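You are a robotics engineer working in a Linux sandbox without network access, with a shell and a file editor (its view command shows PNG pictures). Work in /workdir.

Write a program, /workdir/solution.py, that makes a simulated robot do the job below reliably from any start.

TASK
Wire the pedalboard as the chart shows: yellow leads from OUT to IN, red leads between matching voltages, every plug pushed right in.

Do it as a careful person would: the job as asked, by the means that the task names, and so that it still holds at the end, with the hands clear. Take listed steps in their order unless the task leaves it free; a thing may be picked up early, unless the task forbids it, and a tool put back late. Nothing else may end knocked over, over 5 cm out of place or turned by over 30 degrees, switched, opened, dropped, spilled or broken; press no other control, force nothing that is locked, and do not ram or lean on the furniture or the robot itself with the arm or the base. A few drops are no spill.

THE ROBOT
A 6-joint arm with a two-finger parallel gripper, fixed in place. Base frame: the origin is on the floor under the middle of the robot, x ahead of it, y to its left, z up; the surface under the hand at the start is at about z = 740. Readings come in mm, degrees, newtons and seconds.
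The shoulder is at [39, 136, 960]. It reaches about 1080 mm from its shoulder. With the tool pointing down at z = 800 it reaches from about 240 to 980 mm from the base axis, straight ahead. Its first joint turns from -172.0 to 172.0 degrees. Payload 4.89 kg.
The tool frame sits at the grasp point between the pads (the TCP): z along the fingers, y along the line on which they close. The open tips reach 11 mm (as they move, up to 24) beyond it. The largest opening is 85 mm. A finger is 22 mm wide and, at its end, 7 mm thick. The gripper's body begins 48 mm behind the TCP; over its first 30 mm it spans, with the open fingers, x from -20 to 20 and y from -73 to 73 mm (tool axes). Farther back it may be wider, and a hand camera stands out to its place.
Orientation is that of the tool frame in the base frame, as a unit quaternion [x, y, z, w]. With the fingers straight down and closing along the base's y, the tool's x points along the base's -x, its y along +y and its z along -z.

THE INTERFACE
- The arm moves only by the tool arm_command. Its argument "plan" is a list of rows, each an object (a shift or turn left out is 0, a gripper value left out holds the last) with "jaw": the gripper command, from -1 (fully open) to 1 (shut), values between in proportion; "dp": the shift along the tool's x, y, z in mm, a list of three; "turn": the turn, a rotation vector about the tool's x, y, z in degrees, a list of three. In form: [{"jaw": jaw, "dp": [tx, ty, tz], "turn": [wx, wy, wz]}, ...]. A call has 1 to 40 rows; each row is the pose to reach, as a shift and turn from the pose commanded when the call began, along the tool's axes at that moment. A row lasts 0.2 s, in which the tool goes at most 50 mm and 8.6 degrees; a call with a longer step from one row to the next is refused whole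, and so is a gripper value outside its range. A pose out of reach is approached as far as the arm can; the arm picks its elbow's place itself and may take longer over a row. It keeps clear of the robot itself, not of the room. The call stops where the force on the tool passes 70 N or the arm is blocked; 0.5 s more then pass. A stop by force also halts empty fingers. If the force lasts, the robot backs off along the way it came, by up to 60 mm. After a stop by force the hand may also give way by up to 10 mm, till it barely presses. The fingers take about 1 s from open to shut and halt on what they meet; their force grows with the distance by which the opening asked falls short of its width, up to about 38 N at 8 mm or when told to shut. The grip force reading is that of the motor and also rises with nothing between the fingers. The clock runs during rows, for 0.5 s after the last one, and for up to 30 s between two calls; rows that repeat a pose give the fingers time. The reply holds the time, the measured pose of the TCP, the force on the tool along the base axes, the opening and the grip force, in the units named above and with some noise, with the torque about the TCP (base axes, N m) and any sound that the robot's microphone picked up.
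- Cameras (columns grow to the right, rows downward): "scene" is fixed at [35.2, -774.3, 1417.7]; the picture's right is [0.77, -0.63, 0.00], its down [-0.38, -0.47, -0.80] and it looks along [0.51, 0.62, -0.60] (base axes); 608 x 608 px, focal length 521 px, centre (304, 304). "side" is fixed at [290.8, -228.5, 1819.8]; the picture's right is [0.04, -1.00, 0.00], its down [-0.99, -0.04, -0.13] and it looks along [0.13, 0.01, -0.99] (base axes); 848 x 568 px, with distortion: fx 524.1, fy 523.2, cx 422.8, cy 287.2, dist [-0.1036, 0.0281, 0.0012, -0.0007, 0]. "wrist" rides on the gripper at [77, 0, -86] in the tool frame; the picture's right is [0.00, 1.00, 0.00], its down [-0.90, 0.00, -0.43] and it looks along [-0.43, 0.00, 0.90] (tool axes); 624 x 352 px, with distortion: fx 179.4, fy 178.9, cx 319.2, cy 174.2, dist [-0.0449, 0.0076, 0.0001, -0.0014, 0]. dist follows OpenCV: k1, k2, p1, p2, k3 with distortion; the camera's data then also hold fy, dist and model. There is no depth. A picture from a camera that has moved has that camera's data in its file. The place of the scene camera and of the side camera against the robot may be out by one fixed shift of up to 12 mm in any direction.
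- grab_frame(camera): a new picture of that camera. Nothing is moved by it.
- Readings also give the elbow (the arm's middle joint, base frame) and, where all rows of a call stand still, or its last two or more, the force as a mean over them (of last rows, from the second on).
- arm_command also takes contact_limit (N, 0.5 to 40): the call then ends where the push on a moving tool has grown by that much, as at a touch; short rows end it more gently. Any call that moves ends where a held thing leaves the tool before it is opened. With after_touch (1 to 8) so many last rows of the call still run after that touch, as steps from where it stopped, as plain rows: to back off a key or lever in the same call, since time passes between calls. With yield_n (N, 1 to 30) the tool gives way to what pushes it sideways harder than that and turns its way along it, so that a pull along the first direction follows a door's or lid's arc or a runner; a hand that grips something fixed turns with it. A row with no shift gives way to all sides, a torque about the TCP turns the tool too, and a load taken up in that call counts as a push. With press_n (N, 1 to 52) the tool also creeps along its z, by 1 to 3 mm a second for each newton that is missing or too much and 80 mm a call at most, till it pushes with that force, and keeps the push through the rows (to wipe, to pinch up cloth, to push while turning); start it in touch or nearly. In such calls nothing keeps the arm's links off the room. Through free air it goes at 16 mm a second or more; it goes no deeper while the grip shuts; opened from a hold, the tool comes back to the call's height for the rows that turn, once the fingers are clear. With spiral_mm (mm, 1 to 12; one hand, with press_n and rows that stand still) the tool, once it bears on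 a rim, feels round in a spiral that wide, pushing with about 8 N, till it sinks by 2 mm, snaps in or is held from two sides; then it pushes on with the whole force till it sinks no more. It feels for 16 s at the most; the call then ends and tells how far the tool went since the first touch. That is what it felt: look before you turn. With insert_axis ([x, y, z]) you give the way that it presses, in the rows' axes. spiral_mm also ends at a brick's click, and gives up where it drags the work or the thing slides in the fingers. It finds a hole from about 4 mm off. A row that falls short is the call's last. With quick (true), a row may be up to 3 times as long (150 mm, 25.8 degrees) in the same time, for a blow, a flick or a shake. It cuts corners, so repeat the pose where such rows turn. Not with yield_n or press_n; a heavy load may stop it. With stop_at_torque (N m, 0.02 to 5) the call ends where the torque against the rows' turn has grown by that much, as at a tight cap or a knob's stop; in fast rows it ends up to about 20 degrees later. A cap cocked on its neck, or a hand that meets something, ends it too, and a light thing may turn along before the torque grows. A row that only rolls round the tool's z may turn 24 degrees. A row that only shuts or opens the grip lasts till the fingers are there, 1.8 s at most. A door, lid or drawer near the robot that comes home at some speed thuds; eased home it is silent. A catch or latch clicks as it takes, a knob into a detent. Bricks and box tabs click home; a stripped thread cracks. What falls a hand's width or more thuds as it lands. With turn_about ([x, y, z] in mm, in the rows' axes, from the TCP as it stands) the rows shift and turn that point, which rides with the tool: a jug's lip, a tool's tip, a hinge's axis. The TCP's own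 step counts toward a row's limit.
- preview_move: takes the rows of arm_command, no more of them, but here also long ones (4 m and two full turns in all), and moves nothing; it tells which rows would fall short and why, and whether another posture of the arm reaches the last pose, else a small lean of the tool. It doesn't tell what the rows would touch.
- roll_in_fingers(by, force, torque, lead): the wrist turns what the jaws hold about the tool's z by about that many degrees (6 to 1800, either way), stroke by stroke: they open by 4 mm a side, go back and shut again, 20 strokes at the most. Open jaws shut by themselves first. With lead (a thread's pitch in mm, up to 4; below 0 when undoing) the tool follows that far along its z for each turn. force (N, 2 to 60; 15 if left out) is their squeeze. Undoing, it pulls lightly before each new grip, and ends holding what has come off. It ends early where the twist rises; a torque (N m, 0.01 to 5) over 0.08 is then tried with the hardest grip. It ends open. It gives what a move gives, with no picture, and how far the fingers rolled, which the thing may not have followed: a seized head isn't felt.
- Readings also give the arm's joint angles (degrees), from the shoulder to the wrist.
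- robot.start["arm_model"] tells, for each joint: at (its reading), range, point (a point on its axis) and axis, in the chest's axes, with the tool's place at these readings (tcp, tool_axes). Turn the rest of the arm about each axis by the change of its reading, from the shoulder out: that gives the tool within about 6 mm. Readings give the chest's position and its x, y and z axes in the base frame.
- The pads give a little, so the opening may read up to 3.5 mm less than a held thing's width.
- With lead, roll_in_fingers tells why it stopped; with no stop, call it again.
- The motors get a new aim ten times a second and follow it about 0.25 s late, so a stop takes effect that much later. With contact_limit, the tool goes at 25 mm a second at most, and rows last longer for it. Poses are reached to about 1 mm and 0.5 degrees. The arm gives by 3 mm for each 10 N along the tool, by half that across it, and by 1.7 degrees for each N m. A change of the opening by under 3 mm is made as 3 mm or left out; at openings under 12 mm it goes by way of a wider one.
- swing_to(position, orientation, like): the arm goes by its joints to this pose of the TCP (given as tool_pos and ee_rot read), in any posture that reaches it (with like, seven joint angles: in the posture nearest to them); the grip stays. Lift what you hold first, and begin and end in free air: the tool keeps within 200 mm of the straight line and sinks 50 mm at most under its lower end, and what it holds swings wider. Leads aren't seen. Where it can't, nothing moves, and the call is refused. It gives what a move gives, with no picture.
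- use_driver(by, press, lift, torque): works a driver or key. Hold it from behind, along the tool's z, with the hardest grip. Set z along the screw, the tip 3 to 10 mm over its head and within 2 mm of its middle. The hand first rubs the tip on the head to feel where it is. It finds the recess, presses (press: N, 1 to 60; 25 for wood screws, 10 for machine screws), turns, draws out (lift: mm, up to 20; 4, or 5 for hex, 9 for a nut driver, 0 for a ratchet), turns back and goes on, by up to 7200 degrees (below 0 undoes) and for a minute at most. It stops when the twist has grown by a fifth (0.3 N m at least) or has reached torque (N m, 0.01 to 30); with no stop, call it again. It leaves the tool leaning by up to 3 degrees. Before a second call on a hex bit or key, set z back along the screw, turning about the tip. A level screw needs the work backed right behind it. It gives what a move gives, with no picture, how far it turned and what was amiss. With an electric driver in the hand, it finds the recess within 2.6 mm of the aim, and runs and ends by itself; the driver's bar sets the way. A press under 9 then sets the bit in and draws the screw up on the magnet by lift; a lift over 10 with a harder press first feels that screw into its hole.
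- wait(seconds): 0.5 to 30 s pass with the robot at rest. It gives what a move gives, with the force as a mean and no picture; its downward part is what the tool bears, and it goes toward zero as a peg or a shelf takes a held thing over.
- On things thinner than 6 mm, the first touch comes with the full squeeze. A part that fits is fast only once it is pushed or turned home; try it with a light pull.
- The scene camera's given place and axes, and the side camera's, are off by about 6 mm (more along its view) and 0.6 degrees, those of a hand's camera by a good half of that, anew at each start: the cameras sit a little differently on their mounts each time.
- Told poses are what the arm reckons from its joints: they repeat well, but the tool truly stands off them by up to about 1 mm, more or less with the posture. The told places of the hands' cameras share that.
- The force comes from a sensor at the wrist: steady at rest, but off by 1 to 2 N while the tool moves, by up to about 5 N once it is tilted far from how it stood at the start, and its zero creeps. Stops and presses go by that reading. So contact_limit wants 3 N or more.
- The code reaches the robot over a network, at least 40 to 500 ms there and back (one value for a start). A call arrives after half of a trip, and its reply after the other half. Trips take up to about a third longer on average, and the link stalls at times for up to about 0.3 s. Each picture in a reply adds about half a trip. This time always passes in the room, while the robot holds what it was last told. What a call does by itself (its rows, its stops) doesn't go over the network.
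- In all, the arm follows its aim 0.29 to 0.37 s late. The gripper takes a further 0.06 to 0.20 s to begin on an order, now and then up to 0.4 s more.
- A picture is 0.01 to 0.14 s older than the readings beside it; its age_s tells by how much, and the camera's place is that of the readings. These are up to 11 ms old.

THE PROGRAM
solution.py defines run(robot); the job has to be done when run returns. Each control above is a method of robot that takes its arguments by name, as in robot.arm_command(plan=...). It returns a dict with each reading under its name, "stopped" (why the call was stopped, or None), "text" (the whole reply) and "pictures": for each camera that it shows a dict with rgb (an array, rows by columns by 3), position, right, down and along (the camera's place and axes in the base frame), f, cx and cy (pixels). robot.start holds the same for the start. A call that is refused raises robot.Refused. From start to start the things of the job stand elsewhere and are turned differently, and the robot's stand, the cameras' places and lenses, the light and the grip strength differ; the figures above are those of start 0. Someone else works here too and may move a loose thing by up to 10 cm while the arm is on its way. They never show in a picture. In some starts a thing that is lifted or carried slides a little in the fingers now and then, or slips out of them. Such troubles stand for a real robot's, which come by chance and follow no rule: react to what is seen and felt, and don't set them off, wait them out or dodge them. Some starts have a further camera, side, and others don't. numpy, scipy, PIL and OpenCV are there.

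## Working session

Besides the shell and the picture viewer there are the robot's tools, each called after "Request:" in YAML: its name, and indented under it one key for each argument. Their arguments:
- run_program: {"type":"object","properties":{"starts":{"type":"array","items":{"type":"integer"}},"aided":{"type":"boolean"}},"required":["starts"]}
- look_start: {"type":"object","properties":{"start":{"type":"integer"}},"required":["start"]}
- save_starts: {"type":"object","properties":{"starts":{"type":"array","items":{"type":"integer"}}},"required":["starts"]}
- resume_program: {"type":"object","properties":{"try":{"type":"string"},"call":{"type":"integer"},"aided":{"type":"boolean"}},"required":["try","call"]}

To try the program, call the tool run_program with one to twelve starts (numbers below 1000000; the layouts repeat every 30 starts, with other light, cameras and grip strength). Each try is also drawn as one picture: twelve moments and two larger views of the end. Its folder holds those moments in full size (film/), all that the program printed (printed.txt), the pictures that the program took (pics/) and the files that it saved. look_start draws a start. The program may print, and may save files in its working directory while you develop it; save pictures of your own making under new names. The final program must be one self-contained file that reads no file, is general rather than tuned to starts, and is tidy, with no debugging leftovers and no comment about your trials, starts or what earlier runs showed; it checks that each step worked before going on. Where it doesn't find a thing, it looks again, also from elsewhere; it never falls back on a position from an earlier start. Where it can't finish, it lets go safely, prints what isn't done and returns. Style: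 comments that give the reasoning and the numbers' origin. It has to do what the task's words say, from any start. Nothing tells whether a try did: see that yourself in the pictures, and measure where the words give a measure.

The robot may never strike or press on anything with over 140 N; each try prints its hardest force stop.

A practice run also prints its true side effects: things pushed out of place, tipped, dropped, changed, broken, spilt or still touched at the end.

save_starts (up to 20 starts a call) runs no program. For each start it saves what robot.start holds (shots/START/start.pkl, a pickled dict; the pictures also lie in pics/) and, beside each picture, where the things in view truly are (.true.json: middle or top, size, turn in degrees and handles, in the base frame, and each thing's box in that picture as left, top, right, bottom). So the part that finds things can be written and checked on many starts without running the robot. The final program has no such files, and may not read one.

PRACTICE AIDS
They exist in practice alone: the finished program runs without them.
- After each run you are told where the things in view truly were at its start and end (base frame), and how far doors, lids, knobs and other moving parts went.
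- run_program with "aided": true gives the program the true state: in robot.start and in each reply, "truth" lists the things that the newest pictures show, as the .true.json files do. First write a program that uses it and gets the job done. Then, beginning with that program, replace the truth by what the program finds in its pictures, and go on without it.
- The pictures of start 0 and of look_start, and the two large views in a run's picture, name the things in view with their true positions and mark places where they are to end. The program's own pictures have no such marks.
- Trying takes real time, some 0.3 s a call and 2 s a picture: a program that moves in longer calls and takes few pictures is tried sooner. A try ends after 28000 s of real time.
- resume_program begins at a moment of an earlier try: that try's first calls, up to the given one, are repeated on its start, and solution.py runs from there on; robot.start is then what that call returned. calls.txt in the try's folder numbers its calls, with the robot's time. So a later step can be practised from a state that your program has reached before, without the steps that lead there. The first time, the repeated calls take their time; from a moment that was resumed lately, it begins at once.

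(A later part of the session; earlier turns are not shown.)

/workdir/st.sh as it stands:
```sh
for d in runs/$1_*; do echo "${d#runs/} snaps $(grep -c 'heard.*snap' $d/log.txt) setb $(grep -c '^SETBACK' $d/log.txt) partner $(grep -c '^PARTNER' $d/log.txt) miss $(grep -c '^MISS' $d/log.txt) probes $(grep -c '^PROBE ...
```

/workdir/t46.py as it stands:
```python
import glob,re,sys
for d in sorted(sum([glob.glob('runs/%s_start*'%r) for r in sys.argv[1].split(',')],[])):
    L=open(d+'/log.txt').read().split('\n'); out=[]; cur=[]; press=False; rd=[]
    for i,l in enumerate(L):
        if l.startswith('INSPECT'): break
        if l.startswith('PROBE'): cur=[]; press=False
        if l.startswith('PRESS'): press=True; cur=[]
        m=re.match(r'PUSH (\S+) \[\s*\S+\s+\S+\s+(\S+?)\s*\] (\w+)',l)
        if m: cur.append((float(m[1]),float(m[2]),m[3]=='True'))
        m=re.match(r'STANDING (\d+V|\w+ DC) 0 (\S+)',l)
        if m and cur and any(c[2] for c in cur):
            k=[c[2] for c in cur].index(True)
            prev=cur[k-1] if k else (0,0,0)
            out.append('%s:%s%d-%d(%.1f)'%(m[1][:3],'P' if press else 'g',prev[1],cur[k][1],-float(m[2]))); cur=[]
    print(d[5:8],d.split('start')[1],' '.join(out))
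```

```bash
cd /workdir; bash st.sh 049; python3 t46.py 049; cat fin.py; python3 fin.py 049
```

```text
049_start1310 snaps 14 setb 0 partner 14 miss 0 probes 11 press 7 put 0 leant 
049_start1312 snaps 14 setb 0 partner 18 miss 0 probes 13 press 6 put 0 leant 6
049_start1313 snaps 14 setb 0 partner 19 miss 0 probes 11 press 7 put 0 leant 5
049_start1314 snaps 14 setb 0 partner 15 miss 0 probes 11 press 8 put 0 leant 
049_start1316 snaps 14 setb 0 partner 18 miss 0 probes 11 press 4 put 1 leant 
049_start1317 snaps 14 setb 0 partner 15 miss 0 probes 11 press 6 put 1 leant 
049_start1319 snaps 14 setb 0 partner 23 miss 1 probes 11 press 12 put 0 leant 
049_start1321 snaps 14 setb 0 partner 14 miss 0 probes 11 press 10 put 0 leant 
049_start1325 snaps 14 setb 3 partner 18 miss 0 probes 11 press 9 put 1 leant 
049_start1333 snaps 14 setb 2 partner 18 miss 0 probes 11 press 9 put 4 leant 
049_start1337 snaps 14 setb 0 partner 18 miss 0 probes 12 press 11 put 1 leant 
049_start1339 snaps 14 setb 0 partner 14 miss 0 probes 11 press 10 put 0 leant 4
049 1310 18V:g13-16(0.1) DRI:P17-22(0.9) 15V:P18-19(-0.4) TRE:P23-27(0.9) ECH:g13-11(0.1) 12V:g0-6(0.1) 9V:g13-12(-0.1) FUZ:g12-14(-0.1)
049 1312 18V:g10-12(0.4) DRI:P18-18(0.4) 15V:g13-12(0.4) TRE:g9-11(-0.1) ECH:g9-12(-0.4) 12V:P17-19(0.4) 9V:P17-19(0.6) FUZ:P17-18(0.4)
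049 1313 18V:P16-17(-0.1) DRI:P18-20(0.6) 15V:g13-12(-0.4) TRE:P17-17(0.9) ECH:P24-26(1.6) 12V:g12-15(0.1) 9V:P17-18(-0.6) FUZ:g0-8(0.6)
049 1314 18V:g13-12(0.6) DRI:P16-21(0.1) 15V:g13-11(0.9) TRE:g11-13(0.4) ECH:P16-17(0.1) 12V:P17-16(0.4) 9V:P16-16(0.1) FUZ:P16-17(-0.1)
049 1316 18V:g12-10(0.6) DRI:g13-12(-0.1) 15V:g12-10(0.1) TRE:g10-12(0.1) ECH:P22-21(0.9) 12V:g14-13(0.1) 9V:g0-7(-0.6) FUZ:g12-14(-0.1)
049 1317 18V:P17-17(0.6) DRI:g13-13(0.9) 15V:g15-13(0.9) TRE:g0-8(0.9) ECH:P23-25(1.6) 12V:g0-6(0.1) 9V:g8-15(-0.1) FUZ:g11-13(0.4)
049 1319 18V:g13-11(0.6) DRI:g11-11(0.4) 15V:P21-20(0.9) TRE:P27-30(0.1) ECH:P22-21(1.4) 12V:P21-20(-0.4) 9V:P16-15(0.6) FUZ:P16-18(0.6)
049 1321 18V:g0-6(0.1) DRI:P18-18(0.1) 15V:P14-19(0.1) TRE:P16-19(0.4) ECH:P17-18(0.4) 12V:P18-18(-0.4) 9V:g0-9(0.1) FUZ:g14-16(-0.1)
049 1325 18V:g13-14(-0.1) DRI:P25-28(0.6) 15V:g10-12(0.4) TRE:P17-18(0.4) ECH:P18-17(0.4) 12V:P16-19(-0.1) 9V:g0-6(-0.1) FUZ:g13-10(0.1)
049 1333 18V:P16-16(0.9) DRI:P33-38(1.1) 15V:P17-17(1.4) TRE:P17-18(0.4) ECH:P40-46(1.1) 12V:P8-13(0.4) 9V:g14-13(0.4) FUZ:g0-7(0.1)
049 1337 18V:P16-19(0.6) DRI:P16-17(0.9) 15V:P21-23(1.6) TRE:P16-17(0.9) ECH:g10-12(0.6) 12V:g0-6(0.4) 9V:P22-23(-0.1) FUZ:P16-17(0.9)
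049 1339 18V:P16-18(-0.1) DRI:g15-13(-0.1) 15V:g10-13(0.1) TRE:g8-14(-0.1) ECH:P17-17(0.6) 12V:P9-14(-0.6) 9V:P24-26(-0.6) FUZ:P17-19(0.4)
# montage of the last inspection pictures of each start of a run: fin.py RUN [starts]
import sys,glob,pickle,cv2,numpy as np,re
run=sys.argv[1]
dirs=sorted(glob.glob('runs/%03d_start*'%int(run)),key=lambda d:int(d.split('start')[1]))
if len(sys.argv)>2: dirs=[d for d in dirs if d.split('start')[1] in sys.argv[2].split(',')]
rows=[]
for d in dirs:
    L=open(d+'/log.txt').read().split('\n')
    ks=[];last=None
    for l in L:
        m=re.match(r'\s+k(\d+) wrist',l)
        if m: last=int(m.group(1))
        if l.startswith('INSPECT') and int(l.split()[-1])>0: ks.append(last)
    ks=[ks[i] for i in np.linspace(0,len(ks)-1,3).round().astype(int)] if ks else [last]*3
    row=[]
    for k in ks:
        im=cv2.imdecode(pickle.load(open(d+'/k%03d.pkl'%k,'rb'))['jpg'],1)[...,::-1]
        im=cv2.resize(np.ascontiguousarray(im[10:230,140:500]),None,fx=1.6,fy=1.6,interpolation=cv2.INTER_CUBIC)
        cv2.putText(im,'%s:%d'%(d.split('start')[1],k),(3,16),0,0.6,(255,0,255),2); row.append(im)
    rows.append(np.hstack(row))
cv2.imwrite('v/a.jpg',np.vstack(rows),[1,88])
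```

```bash
cd /workdir && python3 fin.py 049 1310,1313,1319,1325,1333,1339; ./build.sh final; wc -l solution.py; cat src/20_plugs.py | sed -n 80,339p
```

```text
2285 solution.py
        around = cv2.GaussianBlur(cv2.dilate(bright, np.ones((9, 9))), (0, 0), 3)
        dark = ramp(bright / (around + 1), 0.7, 0.35) * (1 - colour)
        view.cache[kind] = np.stack([colour, dark], -1).astype(np.float32)
    return view.cache[kind]


def plug_quality(views, kind, middles, directions):
    """How much like a plug the pictures look at these poses: about 1 for a real one.

    The barrel has to be coloured and the strips beside it and past its ends not, and the boot
    and the cord's start have to be where they belong. On one side it may touch another plug.
    """
    half, r = kind.barrel / 2, kind.radius
    barrel = grid(np.linspace(-half + 3, half - 3, 5), (-0.55 * r, 0, 0.55 * r))
    left, right = (grid(np.linspace(-half + 2, half - 2, 4), (aside,)) for aside in (-r - 2.5, r + 2.5))
    ends = grid((-half - 5, half + 5), (-0.7 * r, 0, 0.7 * r))
    boot = grid((-half - 5, -half - 7.5), (0,))
    cord = grid((-half - kind.boot - 3, -half - kind.boot - 6), (0,))
    parts = [barrel, left, right, ends, boot, cord]
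    spots, splits = np.concatenate(parts), np.cumsum([len(part) for part in parts[:-1]])
    total, count, worst = 0.0, 0, 9.0
    for view in views:
        across = unit(np.cross(directions, middles - view.position))
        pixels = view.project(middles[..., None, :] + spots[:, :1] * directions[..., None, :]
                              + spots[:, 1:] * across[..., None, :])
        inner, *sides, past, black, thin = (part.mean(-2) for part in
                                            np.split(sample(colour_map(view, kind), pixels), splits, -2))
        beside = 0.75 * np.minimum(*sides) + 0.25 * np.maximum(*sides)
        score = (0.7 * (inner[..., 0] - beside[..., 0] - 0.7 * past[..., 0])
                 + inner[..., 0] * (0.2 * black[..., 1] + 0.15 * thin[..., 0]))
        shown = view.shows(pixels[..., :len(barrel), :]).all(-1)
        total, count = total + score * shown, count + shown
        worst = np.minimum(worst, np.where(shown, score, 9.0))
    return np.where(count >= min(len(views), 2), 0.7 * total / np.maximum(count, 1) + 0.3 * worst, 0.0)


def pixel_rays(view, pixels):
    """Unit rays through pixels, in the base frame."""
    matrix = np.array([[view.focal[0], 0, view.centre[0]], [0, view.focal[1], view.centre[1]], [0, 0, 1]])
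    flat = cv2.undistortPoints(pixels.reshape(-1, 1, 2).astype(float), matrix, np.asarray(view.dist))[:, 0]
    return unit(np.column_stack([flat, np.ones(len(flat))])) @ view.rot.T


def outline_misfit(plug, view, rays, seen):
    """The barrel and the boot, drawn with soft edges along these rays, less what is seen there."""
    kind, offset = plug.kind, plug.middle - view.position
    cosine = rays @ plug.axis
    sine = np.sqrt(np.maximum(1 - cosine ** 2, 0.02))
    aside = np.abs(np.cross(rays, plug.axis) @ offset) / sine       # from the axis to each ray
    along = (cosine * (rays @ offset) - offset @ plug.axis) / sine ** 2
    soft = 2.5 * np.linalg.norm(offset) / view.focal[0]             # edges are 2.5 pixels wide

    def cylinder(middle, half, radius):
        bulge = np.sqrt(np.maximum(radius ** 2 - aside ** 2, 0)) * np.abs(cosine)
        past_end = (np.abs(along - middle) - half) * sine - bulge
        return ramp(radius - aside, -soft / 2, soft / 2) * ramp(-past_end, -soft / 2, soft / 2)

    barrel = cylinder(0.0, kind.barrel / 2, kind.radius)
    boot = cylinder(-(kind.barrel + kind.boot) / 2, kind.boot / 2, 0.55 * kind.radius) * (1 - barrel)
    return np.concatenate([barrel - seen[:, 0], 0.4 * (boot - seen[:, 1])])


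def fit_plug(views, plug, moves, turns, stiffness=0.02):
    """Fits a plug to its outline, moving it only along the moves and turning it toward the turns."""
    kind, data = plug.kind, []
    for view in views:
        ends = view.project(np.array([plug.face, plug.tail]))
        reach = (kind.radius + 5) * view.focal[0] / np.linalg.norm(plug.middle - view.position) * 1.3
        low, high = (ends.min(0) - reach).astype(int), (ends.max(0) + reach).astype(int)
        if view.shows(view.project(plug.middle)) and (high - low).max() < 250:
            pixels = np.stack(np.meshgrid(*map(np.arange, low, high)), -1).reshape(-1, 2).astype(float)
            pixels = pixels[(segment_distance(pixels, *ends) < reach) & view.shows(pixels)]
            data.append((view, pixel_rays(view, pixels), sample(colour_map(view, kind), pixels)))
    if not data:
        return Plug(kind, plug.middle, plug.axis, 0.0)

    def posed(values):      # a turn is counted as mm at 20 mm from the middle
        return Plug(kind, plug.middle + values[:len(moves)] @ moves,
                    unit(plug.axis + values[len(moves):] @ turns / 20.0))

    def misfit(values):
        return np.concatenate([outline_misfit(posed(values), *d) for d in data] + [stiffness * values])

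    fitted = posed(least_squares(lambda x: misfit(x - 10), np.full(len(moves) + len(turns), 10.0),
                                 diff_step=0.01, xtol=1e-3, ftol=1e-4, max_nfev=20).x - 10)
    fitted.quality = float(plug_quality(views, kind, fitted.middle, fitted.axis))
    return fitted


def fit_free(views, plug):
    across = axes(plug.axis, np.array([0.6, 0.48, 0.64])).T[:2]
    return fit_plug(views, plug, np.eye(3), across)


def fit_lying(views, plug):
    return fit_plug(views, plug, np.eye(3)[:2], unit(np.cross(plug.axis, UP))[None])


def barrel_outline(view, plug):
    """Pixels on a barrel's outline, as seen from its cord's side, and the way outward at each."""
    half, radius = plug.kind.barrel / 2, plug.kind.radius
    frame = axes(plug.axis, view.position - plug.middle)
    sides = grid((-87, 87), np.linspace(4 - half, half - 4, 8))       # angle round it, place along it
    rims = np.concatenate([grid((-45, -30, -15, 15, 30, 45), (half,)), grid((115, 125, 235, 245), (-half,))])

    def pixels_of(spots):
        return view.project(plug.middle + (radius * heading(spots[:, 0]) + spots[:, 1:] * UP) @ frame.T)

    pixels = pixels_of(np.concatenate([sides, rims]))
    normals = unit((pixels_of(np.concatenate([sides + (0, 0.1), rims + (1, 0)])) - pixels)[:, ::-1] * (1, -1))
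    return pixels, normals * np.sign(np.sum(normals * (pixels - view.project(plug.middle)), 1))[:, None]


def fit_hanging(view, plug):
    """A hanging plug from one view. Its size tells its distance, so its edges are measured finely:
    each from how the colour passes from inside to outside, which blur doesn't shift."""
    across = axes(plug.axis, view.position - plug.middle).T[:2]
    toward = unit((view.position - plug.middle) * (1, 1, 0))
    steps, values = np.linspace(-3, 3, 25), np.zeros(5)

    def posed(values):
        return Plug(plug.kind, plug.middle + values[:3], unit(plug.axis + values[3:] @ across / 20), plug.quality)

    for _ in range(4):
        pixels, normals = barrel_outline(view, posed(values))
        profile = sample(view.rgb, pixels[:, None] + steps[:, None] * normals[:, None])
        outside = profile[:, -4:].mean(1)
        contrast = profile[:, :4].mean(1) - outside
        inside = np.sum((profile.mean(1) - outside) * contrast, 1) / (np.sum(contrast ** 2, 1) + 1)
        edges = pixels + normals * ((inside - 0.5) * 6.25 + 0.18)[:, None]      # 0.18: its dim border
        weights = np.minimum(np.linalg.norm(contrast, axis=1) / 100, 1) * view.shows(pixels)

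        def misfit(values):     # it hardly leans toward the camera or away from it
            errors = np.sum((barrel_outline(view, posed(values))[0] - edges) * normals, 1)
            return np.append(weights * errors, 10 * posed(values).axis @ toward)

        values = least_squares(misfit, values, loss='soft_l1', f_scale=0.3).x
    return posed(values)


def blob_response(views, kind, points):
    """How much there is a blob of the colour, as thick as a barrel, at each point in all views."""
    response, count = np.full(len(points), 9.0), 0
    for view in views:
        pixels = view.project(points)
        shown = view.shows(pixels)
        if shown.any():
            size = kind.radius * view.focal[0] / np.median(np.linalg.norm(points[shown] - view.position, axis=1))
            colour = colour_map(view, kind)[..., 0]
            blobs = cv2.GaussianBlur(colour, (0, 0), 0.8 * size) - cv2.GaussianBlur(colour, (0, 0), 3 * size)
            response = np.where(shown, np.minimum(response, sample(blobs, pixels)), response)
            count = count + shown
    return np.where(count >= min(len(views), 2), response, 0.0)


def find_plugs(views, kind, points, lying, most=12):
    """The plugs whose barrels are near any of the points, the clearest first.

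    If they are taken to be lying on the table, one view will do; otherwise it takes two.
    """
    if lying:       # the blob of two plugs that touch has its peak between them
        directions, nudges = heading(np.arange(0.0, 360.0, 10.0)), box_points((-8, -8, 0), (8, 8, 0), 2)
    else:
        index = np.arange(240) + 0.5        # evenly over the sphere, on a golden-angle spiral
        height = 1 - index / 120
        directions = heading(137.508 * index) * np.sqrt(1 - height ** 2)[:, None] + height[:, None] * UP
        nudges = np.concatenate([np.zeros((1, 3)), 3.5 * np.eye(3), -3.5 * np.eye(3)])
    response = blob_response(views, kind, points)
    points, response = points[response > 0.2], response[response > 0.2]
    plugs = []
    for _ in range(3 * most):
        if not len(points) or len(plugs) >= most:
            break
        peak = points[np.argmax(response)]
        middles, tried = np.broadcast_arrays((peak + nudges)[:, None], directions[None])
        scores = plug_quality(views, kind, middles, tried)
        for other in plugs:
            scores[segment_distance(middles, other.face, other.tail) < 1.5 * kind.radius] = 0.0
        best = np.unravel_index(np.argmax(scores), scores.shape)
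        spent = np.linalg.norm(points - peak, axis=1) < 11
        if scores[best] > 0.35:
            rough = Plug(kind, middles[best], tried[best], scores[best])
            plug = (fit_lying if lying else fit_free)(views, rough)
            if lying and plug.quality < rough.quality - 0.04:       # its outline has run into a neighbour's
                plug = rough
            if plug.quality > 0.5 and all(apart(plug, other) for other in plugs):
                plugs.append(plug)
                spent = segment_distance(points, plug.face, plug.tail) < kind.radius + 3
        points, response = points[~spent], response[~spent]
    return sorted(plugs, key=lambda p: -p.quality)


def axial_offset(view, plug, reach=14.0):
    """How much farther along its axis a plug is than was thought; None if it isn't there.

    The step from the barrel to the black boot shows on their centre line against any background.
    """
    kind, half = plug.kind, plug.kind.barrel / 2
    sight = view.position - (plug.middle - half * plug.axis)
    frame = axes(plug.axis, sight)
    rim = kind.radius if sight @ plug.axis > 0 else 0.65 * kind.radius    # from behind: the boot's
    step, boot, barrel = 0.25, 20, 32           # 5 mm of the boot and 8 mm of the barrel are compared
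    offsets = np.arange(-reach - boot * step, reach + barrel * step, step)
    local = grid((rim,), (-1.2, 0, 1.2), offsets - half).reshape(3, -1, 3)
    pixels = view.project(plug.middle + local @ frame.T)
    r, g, b = (sample(view.rgb, pixels) * view.gains).mean(0).T
    strength = np.minimum(r, g) - b if kind is YELLOW else r - np.maximum(g, b)
    colour = sample(colour_map(view, kind), pixels)[..., 0].mean(0)
    bright = np.maximum(r, g)
    best = None
    for i in range(boot, len(offsets) - barrel):
        behind, ahead = slice(i - boot, i - 4), slice(i + 4, i + barrel)
        if (colour[ahead].mean() > 0.6 and strength[behind].mean() < 0.45 * strength[ahead].mean()
                and bright[behind].mean() < 0.6 * bright[ahead].mean() and view.shows(pixels[1, i])):
            rise = strength[i:i + 6].mean() - strength[i - 6:i].mean()
            if best is None or rise > best[0]:
                best = rise, offsets[i] - step / 2


def tip_shift(view, plug):
    """How far a patch plug's tip is nearer the camera than was thought, by where its pin seems to end.

    The pin is a mirror, so it is told only by being unlike the strips on its two sides.
    """
    frame = axes(plug.axis, view.position - plug.tip)
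    across, offsets = np.array([-5.5, -2, -1, 0, 1, 2, 5.5]), np.arange(-16, 14.1, 0.25)
    strips = sample(view.rgb, view.project(plug.tip + grid((0,), across, offsets).reshape(7, -1, 3) @ frame.T))
    behind = strips[0] + (across[1:-1, None, None] + 5.5) / 11 * (strips[-1] - strips[0])
    unlike = np.linalg.norm(strips[1:-1] - behind, axis=-1).mean(0)
    end = max(range(20, len(offsets) - 16), key=lambda i: unlike[i - 20:i].mean() - unlike[i:i + 16].mean())
    out, _, along = (view.position - plug.tip) @ frame
    return offsets[end] * out / -along - 3.2        # 3.2: the pin's radius


def clutter(views, points):
    """For each point: how much of a lead, of either colour, the views show there (0 to 1)."""
    most = np.zeros(points.shape[:-1])
    for view in views:
        pixels = view.project(points)
        for kind in (YELLOW, RED):
            most = np.maximum(most, sample(colour_map(view, kind), pixels)[..., 0] * view.shows(pixels))
    return most


def bare(views, points):
    """For each point: 1 if the last view that shows it has bare table there, 0 if not, else 0.5."""
    result = np.full(points.shape[:-1], 0.5)
    for view in views:
        pixels = view.project(points)
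        unlike = np.abs(tints(sample(view.rgb, pixels) * view.gains) - tints(RGB['wood']))[..., :2].max(-1)
        result = np.where(view.shows(pixels), ramp(unlike, 0.07, 0.04), result)
    return result


def box_points(low, high, step):
    ranges = [np.arange(a, b + 0.1, step) for a, b in zip(low, high)]
    return np.stack(np.meshgrid(*ranges, indexing='ij'), -1).reshape(-1, 3)
```

View /workdir/v/a.jpg

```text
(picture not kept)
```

```bash
cd /workdir && cat > lint.py <<'E'
import ast,re,collections,builtins,tokenize,io
s=open('solution.py').read(); t=ast.parse(s)
use=collections.Counter(n.id for n in ast.walk(t) if isinstance(n,ast.Name) and isinstance(n.ctx,ast.Load))
att=collections.Counter(n.attr for n in ast.walk(t) if isinstance(n,ast.Attribute) and isinstance(n.ctx,ast.Load))
top=set()
for n in t.body:
    if isinstance(n,(ast.FunctionDef,ast.ClassDef)): top.add(n.name)
    elif isinstance(n,ast.Assign): top|={x.id for g in n.targets for x in ast.walk(g) if isinstance(x,ast.Name)}
    elif isinstance(n,(ast.Import,ast.ImportFrom)): top|={a.asname or a.name for a in n.names}
print('unused top',[x for x in top if not use[x] and x!='run'])
for c in t.body:
    if isinstance(c,ast.ClassDef): print('unused methods',c.name,[f.name for f in c.body if isinstance(f,ast.FunctionDef) and not att[f.name] and not f.name.startswith('__')])
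print('unused attrs',{n.attr for n in ast.walk(t) if isinstance(n,ast.Attribute) and isinstance(n.ctx,ast.Store) and not att[n.attr]})
for f in ast.walk(t):
    if isinstance(f,ast.FunctionDef):
        ld={n.id for n in ast.walk(f) if isinstance(n,ast.Name) and isinstance(n.ctx,ast.Load)}
        st={n.id for n in ast.walk(f) if isinstance(n,ast.Name) and isinstance(n.ctx,ast.Store)}|{a.arg for a in f.args.args}
        u=[x for x in st-ld if x not in('_','self')]
        if u: print('unused local',f.name,u)
alls={n.id for n in ast.walk(t) if isinstance(n,ast.Name) and isinstance(n.ctx,ast.Store)}|{n.arg for n in ast.walk(t) if isinstance(n,ast.arg)}|{n.name for n in ast.walk(t) if isinstance(n,(ast.FunctionDef,ast.ExceptHandler))}
print('undefined',[x for x in use if x not in top|alls and not hasattr(builtins,x)])
print('long',[i+1 for i,l in enumerate(s.split('\n')) if len(l)>120])
print(re.findall(r'.*(?:print\(|open\(|truth|log\(|DEV|pickle).*',s))
for k in tokenize.generate_tokens(io.StringIO(s).readline):
    if k.type==tokenize.COMMENT and not k.string.startswith('# ---'): print(k.start[0],k.string)
E
python3 lint.py; tail -c 200 solution.py | cat -A | tail -4
```

```text
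unused top []
unused methods Kind []
unused methods Frame []
unused methods View []
unused methods Plug []
unused methods Posture []
unused methods Room []
unused methods Setback []
unused methods Caught []
unused methods Arm []
unused methods Lookout []
unused methods Handler []
unused methods Job []
unused attrs set()
unused local find_free_end ['v']
unused local start_patch ['room']
undefined []
long []
['    return np.stack([(r - g) / total, (g - b) / total, 0.15 * np.log(total)], -1)', "        print(f'Nothing is wired: {setback}.')", "        print(f'Stopped: {trouble}.')", "        print(f'Not done: the lead between {first} and {second}.')", "        print('All seven leads are plugged in.')"]
19 # The things. Sizes are measured in calibrated pictures of the hand camera.
22 # table to the tops of the pedals and of the battery pack
23 # the black plate under them
24 # u of each middle
31 # What the chart shows, in the order of work. The patch leads come first, as the limp power leads
32 # could cover their jacks. The outlets are filled from the left, as the hand leans over those to
33 # the right. Of each power lead, the socket from which its free end lies handiest comes first.
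37 # an A3 card, leaning back
54 # how far below the TCP the other plug ends when one is held up
110 # Pictures, and finding the board and the chart in them.
157 # Each finger widens from its tip, faster from its knuckle on; then comes the palm.
166 # remap wants sides under 32767
272 # too slanted, or hidden
318 # its usual size, per pixel of noise
340 # Finding plugs.
466 # from the axis to each ray
468 # edges are 2.5 pixels wide
494 # a turn is counted as mm at 20 mm from the middle
520 # angle round it, place along it
547 # 0.18: its dim border
550 # it hardly leans toward the camera or away from it
578 # the blob of two plugs that touch has its peak between them
581 # evenly over the sphere, on a golden-angle spiral
601 # its outline has run into a neighbour's
618 # from behind: the boot's
619 # 5 mm of the boot and 8 mm of the barrel are compared
650 # 3.2: the pin's radius
679 # The arm and the room as shapes, to plan with. Poses are (position, rotation matrix), also stacked.
681 # Link lengths, from the joint axes in robot.start['arm_model'].
685 # the nearly shut fingers reach this far past the TCP
686 # half of a finger's width
719 # Folded tighter than 185 mm the wrist meets the shoulder; 817 mm is the stretched arm.
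746 # palm, box
748 # camera, stalk
771 # socket name: the kind of plug that is home in it
772 # poses short of which the hand has met something unforeseen
786 # The pedals are alike and symmetric, so fold them all onto one half of one.
789 # knob
790 # footswitch
800 # 8: its pose's error
818 # the stiff yellow ones stand as arches
824 # the red ones bend over just above the boot
923 # Planning: routes, viewpoints, grasps, and where to lay things.
925 # steeper suits the table, flatter suits the sockets
926 # from either end, for a plug that is only to be moved
927 # a pin's height over its socket before it goes in
928 # the opening at which one finger alone bears on a plug
929 # the opening that parts a patch lead's plugs by a finger or two
930 # the last, straight part of the way to a plug
970 # The arm cuts corners at speed, so 20 mm of room is worth a detour. Loops of cord catch on
971 # fingers that go across, far less on those that go up or down.
1074 # leaning away from the robot
1118 # Cords that lie where the pads come down would be pinched along.
1122 # If it must, the wrist may brush a patch lead's arch, which springs back from a third of its height.
1140 # The plug lags a little behind the finger. The idle finger is on the inside of the arc.
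1148 # Pulled by its head, it leaves its neighbour's cord behind too.
1212 # Nearer the robot than the pedals, the table may end.
1245 # If it lay about as its cord turns it, it would come to lie the same way again in that place.
1275 # The robot.
1293 # whether the robot's commanded pose may be off ours
1294 # the force reading with nothing touched
1295 # whether a plug was heard to snap home since this was reset
1296 # of the hand camera
1348 # A call takes 40 rows, and a row's turn is ambiguous from half a turn on.
1379 # Looking for things.
1381 # From 15 N on a cord drags the board. The force reading drifts by up to 5 N as the hand tilts.
1382 # N; the cord of a held plug has caught
1383 # N; the hand has run into a cord
1392 # the plug between the fingers, in the tool frame
1393 # sockets in which a plug was left standing, not yet right in
1394 # the free plugs that were last seen on the table
1395 # socket of a lead that is half plugged in: where its other plug was left
1396 # views of the table, the newest last
1397 # the plug that was last put down, and a bonus for taking it again
1398 # on how many more routes the hand feels its way throughout
1417 # Each corner is given twice, for the arm to catch up; a hanging plug wants a gentle pace.
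1420 # Among loops of cord the hand feels its way.
1498 # From the front, the right, steeply and the left: u, v, distance, azimuth, pitch.
1523 # The colours alone place it up to 10 mm off. Where sockets say no better, it has stayed.
1563 # First on the side of the board where this colour is kept, then on it, and all round it.
1580 # The rearmost red ones go first, which clears the table where free ends are laid.
1616 # Leads that haven't been used lie where they lay.
1639 # only its cord can tip it, tail up
1646 # Handling plugs.
1648 # a hole takes a pin 1.5 mm off
1649 # N for each mm that the arm is asked past a contact
1650 # N; from about 21 N on a barrel slides through the pads
1651 # N; a push fit takes 45 N at most
1652 # the fingers read more than this on a boot, less on a cord
1653 # of a patch plug that stands loose in its jack
1654 # plugs that have snapped home look up to 2.2 mm higher than flush
1655 # from farther off, a plug's height is measured less well
1705 # the cord takes some seconds to keep a new shape
1743 # The pads have centred the plug and turned it into their plane.
1759 # it is half as deep as wide
1774 # To the far side it goes in front of the sockets, where nothing stands high.
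1776 # it might be one of those, or lie under one's cord
1788 # a plug that has turned in the fingers touches early
1852 # What it has just sunk and how deep it is add up to 2.4 mm at most on the rim, to 3.2 in a hole.
1866 # A side load jams the pin, so the hand gives way to it: the arm takes 7 N for a mm.
1869 # one that had jammed goes home with a jolt
1881 # with its pin in the socket, it can't be askew
1941 # round the barrel of so low a plug, the fingers would meet its neighbour
1958 # With the pads beside the boot, the camera sees all of the barrel.
1966 # Without a snap it has to have borne the hardest push, and to be flush.
1991 # on the boot, not on the cord or the barrel
2003 # The job.
2006 # s; the job takes a third of this
2026 # leg by leg, as the force reading drifts with the hand's tilt
2042 # The cord keeps it 20 to 45 mm to the side; what is farther off stands in the next pedal.
2094 # It follows a hop better than a small step. Its swing takes ten rows to die away.
2111 # its tip was on the pedal, which tells its distance better than its size
2146 # Coming down aslant, the camera may slip under an earlier lead. The same way leads out again.
2183 # a lead that has come out again lies in the way, so it goes first
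2205 # By its other plug, a lead that hung badly may hang well.
2227 # From the free side of its row, and slanted enough to show its height.
    for first, second in job.missing():$
        print(f'Not done: the lead between {first} and {second}.')$
    if not job.missing():$
        print('All seven leads are plugged in.')$
```

```bash
cd /workdir && cat ed.py && cat build.sh && wc -l src/*.py solution.py && python3 lint.py
```

```text
def sub(f,a,b,n=1):
    f='src/'+f; s=open(f).read(); assert s.count(a)>=1,(f,a); open(f,'w').write(s.replace(a,b,n))
def between(f,a,b,new):
    f='src/'+f; s=open(f).read(); i=s.index(a); j=s.index(b,i) if b else len(s); open(f,'w').write(s[:i]+new+s[j:])
H,B,P,M,L,A,J='00_head.py','10_board.py','20_plugs.py','30_model.py','35_plan.py','40_arm.py','50_job.py'
#!/bin/bash
# build.sh [driver]  : dev build ; build.sh final : without DEV lines
cd /workdir
if [ "$1" = final ]; then cat src/[0-9]*.py | grep -v '# DEV$' > solution.py
else cat src/[0-9]*.py src/dev.py $1 > solution.py; fi
python3 -m py_compile solution.py
   108 src/00_head.py
   230 src/10_board.py
   339 src/20_plugs.py
   244 src/30_model.py
   352 src/35_plan.py
   108 src/40_arm.py
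   940 src/50_job.py
    35 src/dev.py
  2285 solution.py
  4641 total
unused top []
unused methods Kind []
unused methods Frame []
unused methods View []
unused methods Plug []
unused methods Posture []
unused methods Room []
unused methods Setback []
unused methods Caught []
unused methods Arm []
unused methods Lookout []
unused methods Handler []
unused methods Job []
unused attrs set()
unused local find_free_end ['v']
unused local start_patch ['room']
undefined []
long []
['    return np.stack([(r - g) / total, (g - b) / total, 0.15 * np.log(total)], -1)', "        print(f'Nothing is wired: {setback}.')", "        print(f'Stopped: {trouble}.')", "        print(f'Not done: the lead between {first} and {second}.')", "        print('All seven leads are plugged in.')"]
19 # The things. Sizes are measured in calibrated pictures of the hand camera.
22 # table to the tops of the pedals and of the battery pack
23 # the black plate under them
24 # u of each middle
31 # What the chart shows, in the order of work. The patch leads come first, as the limp power leads
32 # could cover their jacks. The outlets are filled from the left, as the hand leans over those to
33 # the right. Of each power lead, the socket from which its free end lies handiest comes first.
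37 # an A3 card, leaning back
54 # how far below the TCP the other plug ends when one is held up
110 # Pictures, and finding the board and the chart in them.
157 # Each finger widens from its tip, faster from its knuckle on; then comes the palm.
166 # remap wants sides under 32767
272 # too slanted, or hidden
318 # its usual size, per pixel of noise
340 # Finding plugs.
466 # from the axis to each ray
468 # edges are 2.5 pixels wide
494 # a turn is counted as mm at 20 mm from the middle
520 # angle round it, place along it
547 # 0.18: its dim border
550 # it hardly leans toward the camera or away from it
578 # the blob of two plugs that touch has its peak between them
581 # evenly over the sphere, on a golden-angle spiral
601 # its outline has run into a neighbour's
618 # from behind: the boot's
619 # 5 mm of the boot and 8 mm of the barrel are compared
650 # 3.2: the pin's radius
679 # The arm and the room as shapes, to plan with. Poses are (position, rotation matrix), also stacked.
681 # Link lengths, from the joint axes in robot.start['arm_model'].
685 # the nearly shut fingers reach this far past the TCP
686 # half of a finger's width
719 # Folded tighter than 185 mm the wrist meets the shoulder; 817 mm is the stretched arm.
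746 # palm, box
748 # camera, stalk
771 # socket name: the kind of plug that is home in it
772 # poses short of which the hand has met something unforeseen
786 # The pedals are alike and symmetric, so fold them all onto one half of one.
789 # knob
790 # footswitch
800 # 8: its pose's error
818 # the stiff yellow ones stand as arches
824 # the red ones bend over just above the boot
923 # Planning: routes, viewpoints, grasps, and where to lay things.
925 # steeper suits the table, flatter suits the sockets
926 # from either end, for a plug that is only to be moved
927 # a pin's height over its socket before it goes in
928 # the opening at which one finger alone bears on a plug
929 # the opening that parts a patch lead's plugs by a finger or two
930 # the last, straight part of the way to a plug
970 # The arm cuts corners at speed, so 20 mm of room is worth a detour. Loops of cord catch on
971 # fingers that go across, far less on those that go up or down.
1074 # leaning away from the robot
1118 # Cords that lie where the pads come down would be pinched along.
1122 # If it must, the wrist may brush a patch lead's arch, which springs back from a third of its height.
1140 # The plug lags a little behind the finger. The idle finger is on the inside of the arc.
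1148 # Pulled by its head, it leaves its neighbour's cord behind too.
1212 # Nearer the robot than the pedals, the table may end.
1245 # If it lay about as its cord turns it, it would come to lie the same way again in that place.
1275 # The robot.
1293 # whether the robot's commanded pose may be off ours
1294 # the force reading with nothing touched
1295 # whether a plug was heard to snap home since this was reset
1296 # of the hand camera
1348 # A call takes 40 rows, and a row's turn is ambiguous from half a turn on.
1379 # Looking for things.
1381 # From 15 N on a cord drags the board. The force reading drifts by up to 5 N as the hand tilts.
1382 # N; the cord of a held plug has caught
1383 # N; the hand has run into a cord
1392 # the plug between the fingers, in the tool frame
1393 # sockets in which a plug was left standing, not yet right in
1394 # the free plugs that were last seen on the table
1395 # socket of a lead that is half plugged in: where its other plug was left
1396 # views of the table, the newest last
1397 # the plug that was last put down, and a bonus for taking it again
1398 # on how many more routes the hand feels its way throughout
1417 # Each corner is given twice, for the arm to catch up; a hanging plug wants a gentle pace.
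1420 # Among loops of cord the hand feels its way.
1498 # From the front, the right, steeply and the left: u, v, distance, azimuth, pitch.
1523 # The colours alone place it up to 10 mm off. Where sockets say no better, it has stayed.
1563 # First on the side of the board where this colour is kept, then on it, and all round it.
1580 # The rearmost red ones go first, which clears the table where free ends are laid.
1616 # Leads that haven't been used lie where they lay.
1639 # only its cord can tip it, tail up
1646 # Handling plugs.
1648 # a hole takes a pin 1.5 mm off
1649 # N for each mm that the arm is asked past a contact
1650 # N; from about 21 N on a barrel slides through the pads
1651 # N; a push fit takes 45 N at most
1652 # the fingers read more than this on a boot, less on a cord
1653 # of a patch plug that stands loose in its jack
1654 # plugs that have snapped home look up to 2.2 mm higher than flush
1655 # from farther off, a plug's height is measured less well
1705 # the cord takes some seconds to keep a new shape
1743 # The pads have centred the plug and turned it into their plane.
1759 # it is half as deep as wide
1774 # To the far side it goes in front of the sockets, where nothing stands high.
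1776 # it might be one of those, or lie under one's cord
1788 # a plug that has turned in the fingers touches early
1852 # What it has just sunk and how deep it is add up to 2.4 mm at most on the rim, to 3.2 in a hole.
1866 # A side load jams the pin, so the hand gives way to it: the arm takes 7 N for a mm.
1869 # one that had jammed goes home with a jolt
1881 # with its pin in the socket, it can't be askew
1941 # round the barrel of so low a plug, the fingers would meet its neighbour
1958 # With the pads beside the boot, the camera sees all of the barrel.
1966 # Without a snap it has to have borne the hardest push, and to be flush.
1991 # on the boot, not on the cord or the barrel
2003 # The job.
2006 # s; the job takes a third of this
2026 # leg by leg, as the force reading drifts with the hand's tilt
2042 # The cord keeps it 20 to 45 mm to the side; what is farther off stands in the next pedal.
2094 # It follows a hop better than a small step. Its swing takes ten rows to die away.
2111 # its tip was on the pedal, which tells its distance better than its size
2146 # Coming down aslant, the camera may slip under an earlier lead. The same way leads out again.
2183 # a lead that has come out again lies in the way, so it goes first
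2205 # By its other plug, a lead that hung badly may hang well.
2227 # From the free side of its row, and slanted enough to show its height.
```

```bash
cd /workdir && grep -n "u, v = SOCKETS\[first\]" -B12 -A16 src/50_job.py; grep -n "def start_patch" -A50 src/50_job.py; grep -n "One sighting in seven" -B8 -A5 src/*.py; grep -n "^PROUD" -B3 -A3 src/*.py; grep -n "springs back" -B5 -A5 src/*.py
```

```text
224-    def maybe_tied(self, plug, seen):
225-        """Whether this plug could be the free end of a lead that is half plugged in. That may lie
226-        well off the place where it was left, but has no other plug of those seen at its side."""
227-        alone = not any(paired(plug, other) for other in seen)
228-        return any(not apart(plug, end) or alone and np.linalg.norm(plug.middle - end.middle) < 120
229-                   for end in self.free_ends.values())
230-
231-    def find_free_end(self, first, second):
232-        """The other plug of the lead that is in the first socket, and its views."""
233-        room, kind = self.room, self.room.seated[first]
234-        guess = self.free_ends.get(first) or room.plug_in(second, kind).moved(20 * UP)
235-        anchor = room.plug_in(first, kind).tail
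236:        u, v = SOCKETS[first]
237-        around = [(u, 0), (u - 90, 30), (u + 90, 30), (np.copysign(300, u), 0), (u, 190), (u, -170)]
238-        for place in [room.board.to_local(guess.middle)[:2], *around]:
239-            found = {}
240-            with suppress(Setback):
241-                found = self.scan(kind, *place)
242-
243-            def doubt(plug):
244-                # Leads that haven't been used lie where they lay.
245-                old = any(not apart(plug, other) and plug.axis @ other.axis > 0.9 for other in self.loose)
246-                return (min(np.linalg.norm(plug.middle - guess.middle), 100) + 20 * (1 - plug.axis @ guess.axis)
247-                        + 150 * old + 70 * any(paired(plug, other) for other in found)
248-                        + 150 * max(0.8 - plug.quality, 0))
249-
250-            near = [plug for plug in found if np.linalg.norm(plug.tail - anchor) < kind.cord and doubt(plug) < 150]
251-            if near:
252-                plug = self.free_ends[first] = min(near, key=doubt)
722:    def start_patch(self, pair):
723-        """Lets the hanging plug of a patch lead drop into its socket, then plugs in the one held.
724-
725-        Set down anywhere else, the stiff cord would push it over, often in between two pedals.
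726-        """
727-        arm, room, board = self.arm, self.room, self.room.board
728-        middle = (board.socket(pair[0]) + board.socket(pair[1])) / 2
729-        front = board.facing + 180.0
730-        self.carry_lead(upright_pose(self.held, middle + 145 * UP, self.lean_at(pair[0], front)), 4)
731-        shifts = [0.0]
732-        partner = self.see_partner(shifts).to_tool(arm.measured)
733-        side = np.sign(arm.measured[1] @ partner.middle @ board.u)
734-        name, other = pair if side > 0 else pair[::-1]
735-        lean = self.lean_at(name, front - 10 * side)
736-        socket, aim = board.socket(other), board.socket(other) + 15 * UP
737-        for _ in range(8):
738-            rot = self.over(name, lean, 0.0)[1]
739-            above = (aim - rot @ partner.tip, rot)
740-            for _ in range(5):
741-                # It follows a hop better than a small step. Its swing takes ten rows to die away.
742-                self.move(shifted(above, 40 * UP), above, step=21.0, settle=10)
743-                partner = self.see_partner(shifts)
744-                error, partner = aim - partner.tip, partner.to_tool(arm.measured)
745-                if np.linalg.norm(error[:2]) < 1.3:
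746-                    break
747-                above = shifted(above, error)
748-            self.move(shifted(arm.pose, (error[2] - 35) * UP), step=18.0, settle=3)
749-            view = arm.look()
750-            landed, held = self.find_partner(view), self.held
751-            self.follow_tip(shifts)
752-            hover = self.over(name, lean, HOVER)
753-            self.move((np.append(hover[0][:2], arm.pose[0][2]), hover[1]), hover, step=8.0, settle=10)
754-            if self.standing_in(self.check_hold(), other, YELLOW, LEANS):
755-                self.started.add(other)
756-                self.plug_in(name, lean)
757-                return
758-            if landed:      # its tip was on the pedal, which tells its distance better than its size
759-                sight = landed.tip - view.position
760-                miss = view.position + sight * (socket[2] - view.position[2]) / sight[2] - socket
761-                log('MISS', (miss @ board.rot).round(1))  # DEV
762-                aim = aim - miss * min(0.8, 4.0 / np.linalg.norm(miss))
763-            self.move(shifted(arm.pose, 75 * UP), step=15.0)
764-            self.held = held
765-        raise Setback(f'the hanging plug did not drop into {other}')
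766-
767-    def finish_patch(self, first, name):
768-        """For a second plug that has not stayed in its jack."""
769-        arm, room, board = self.arm, self.room, self.room.board
770-        front = board.facing + 180.0
771-        plug, direct = self.pick(*self.find_free_end(first, name), name, front, (name,))
772-        lean = self.lean_at(name, front)
src/50_job.py-706-        shifts.append(tip_shift(view, self.held.to_base(self.arm.measured)))
src/50_job.py-707-        partner = self.find_partner(view)
src/50_job.py-708-        if partner is None:
src/50_job.py-709-            raise Setback("the lead's other plug is not in sight")
src/50_job.py-710-        return partner
src/50_job.py-711-
src/50_job.py-712-    def follow_tip(self, shifts):
src/50_job.py-713-        """The stiff cord can turn the held plug between the pads, which are 20 mm behind its face.
src/50_job.py:714:        One sighting in seven is false, so it takes several to count."""
src/50_job.py-715-        held, shift = self.held, np.median(shifts)
src/50_job.py-716-        log('TIP', np.round(shifts, 1))  # DEV
src/50_job.py-717-        if shift > 2.0:
src/50_job.py-718-            pivot = held.face - 20 * held.axis
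src/50_job.py-719-            axis = unit(held.tip + min(shift, 7.0) * axes(held.axis, CAMERA - held.tip)[:, 0] - pivot)
src/50_job.py-281-MOST_PUSH = 55.0        # N; a push fit takes 45 N at most
src/50_job.py-282-BOOT = 4.5              # the fingers read more than this on a boot, less on a cord
src/50_job.py-283-LEANS = (0.0, 6.0, -6.0, 12.0, -12.0)       # of a patch plug that stands loose in its jack
src/50_job.py:284:PROUD = 3.0             # plugs that have snapped home look up to 2.2 mm higher than flush
src/50_job.py-285-LOOSE = PROUD + 1.5     # from farther off, a plug's height is measured less well
src/50_job.py-286-
src/50_job.py-287-
src/35_plan.py-196-        score -= 0.06 * np.abs(wrap(azimuth_of(rots[..., 0]) - wish))
src/35_plan.py-197-    # Cords that lie where the pads come down would be pinched along.
src/35_plan.py-198-    landing = grid((-PAD, -PAD / 2), (-1, 1), (TIP - 6, TIP)) * (1, work_opening(kind) / 2, 1)
src/35_plan.py-199-    landing = positions[:, None] + landing @ np.swapaxes(rots, 1, 2)
src/35_plan.py-200-    score -= 8 * (clutter(views, landing) * (landing[..., 2] < room.table + 12)).max(1) + 1.5 * np.abs(off)
src/35_plan.py:201:    # If it must, the wrist may brush a patch lead's arch, which springs back from a third of its height.
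src/35_plan.py-202-    fits = (free.pads > -1.0) & (free.rest > 2) & (free.table > 0) & (free.wrist > -28) & (rots[:, 2, 2] < -0.25)
src/35_plan.py-203-    for position, rot in room.barred:
src/35_plan.py-204-        turned = np.degrees(Rotation.from_matrix(rot.T @ rots).magnitude())
src/35_plan.py-205-        fits &= (np.linalg.norm(positions - position, axis=1) > 12) | (turned > 14)
src/35_plan.py-206-    score = np.where(fits, score, -np.inf)
```

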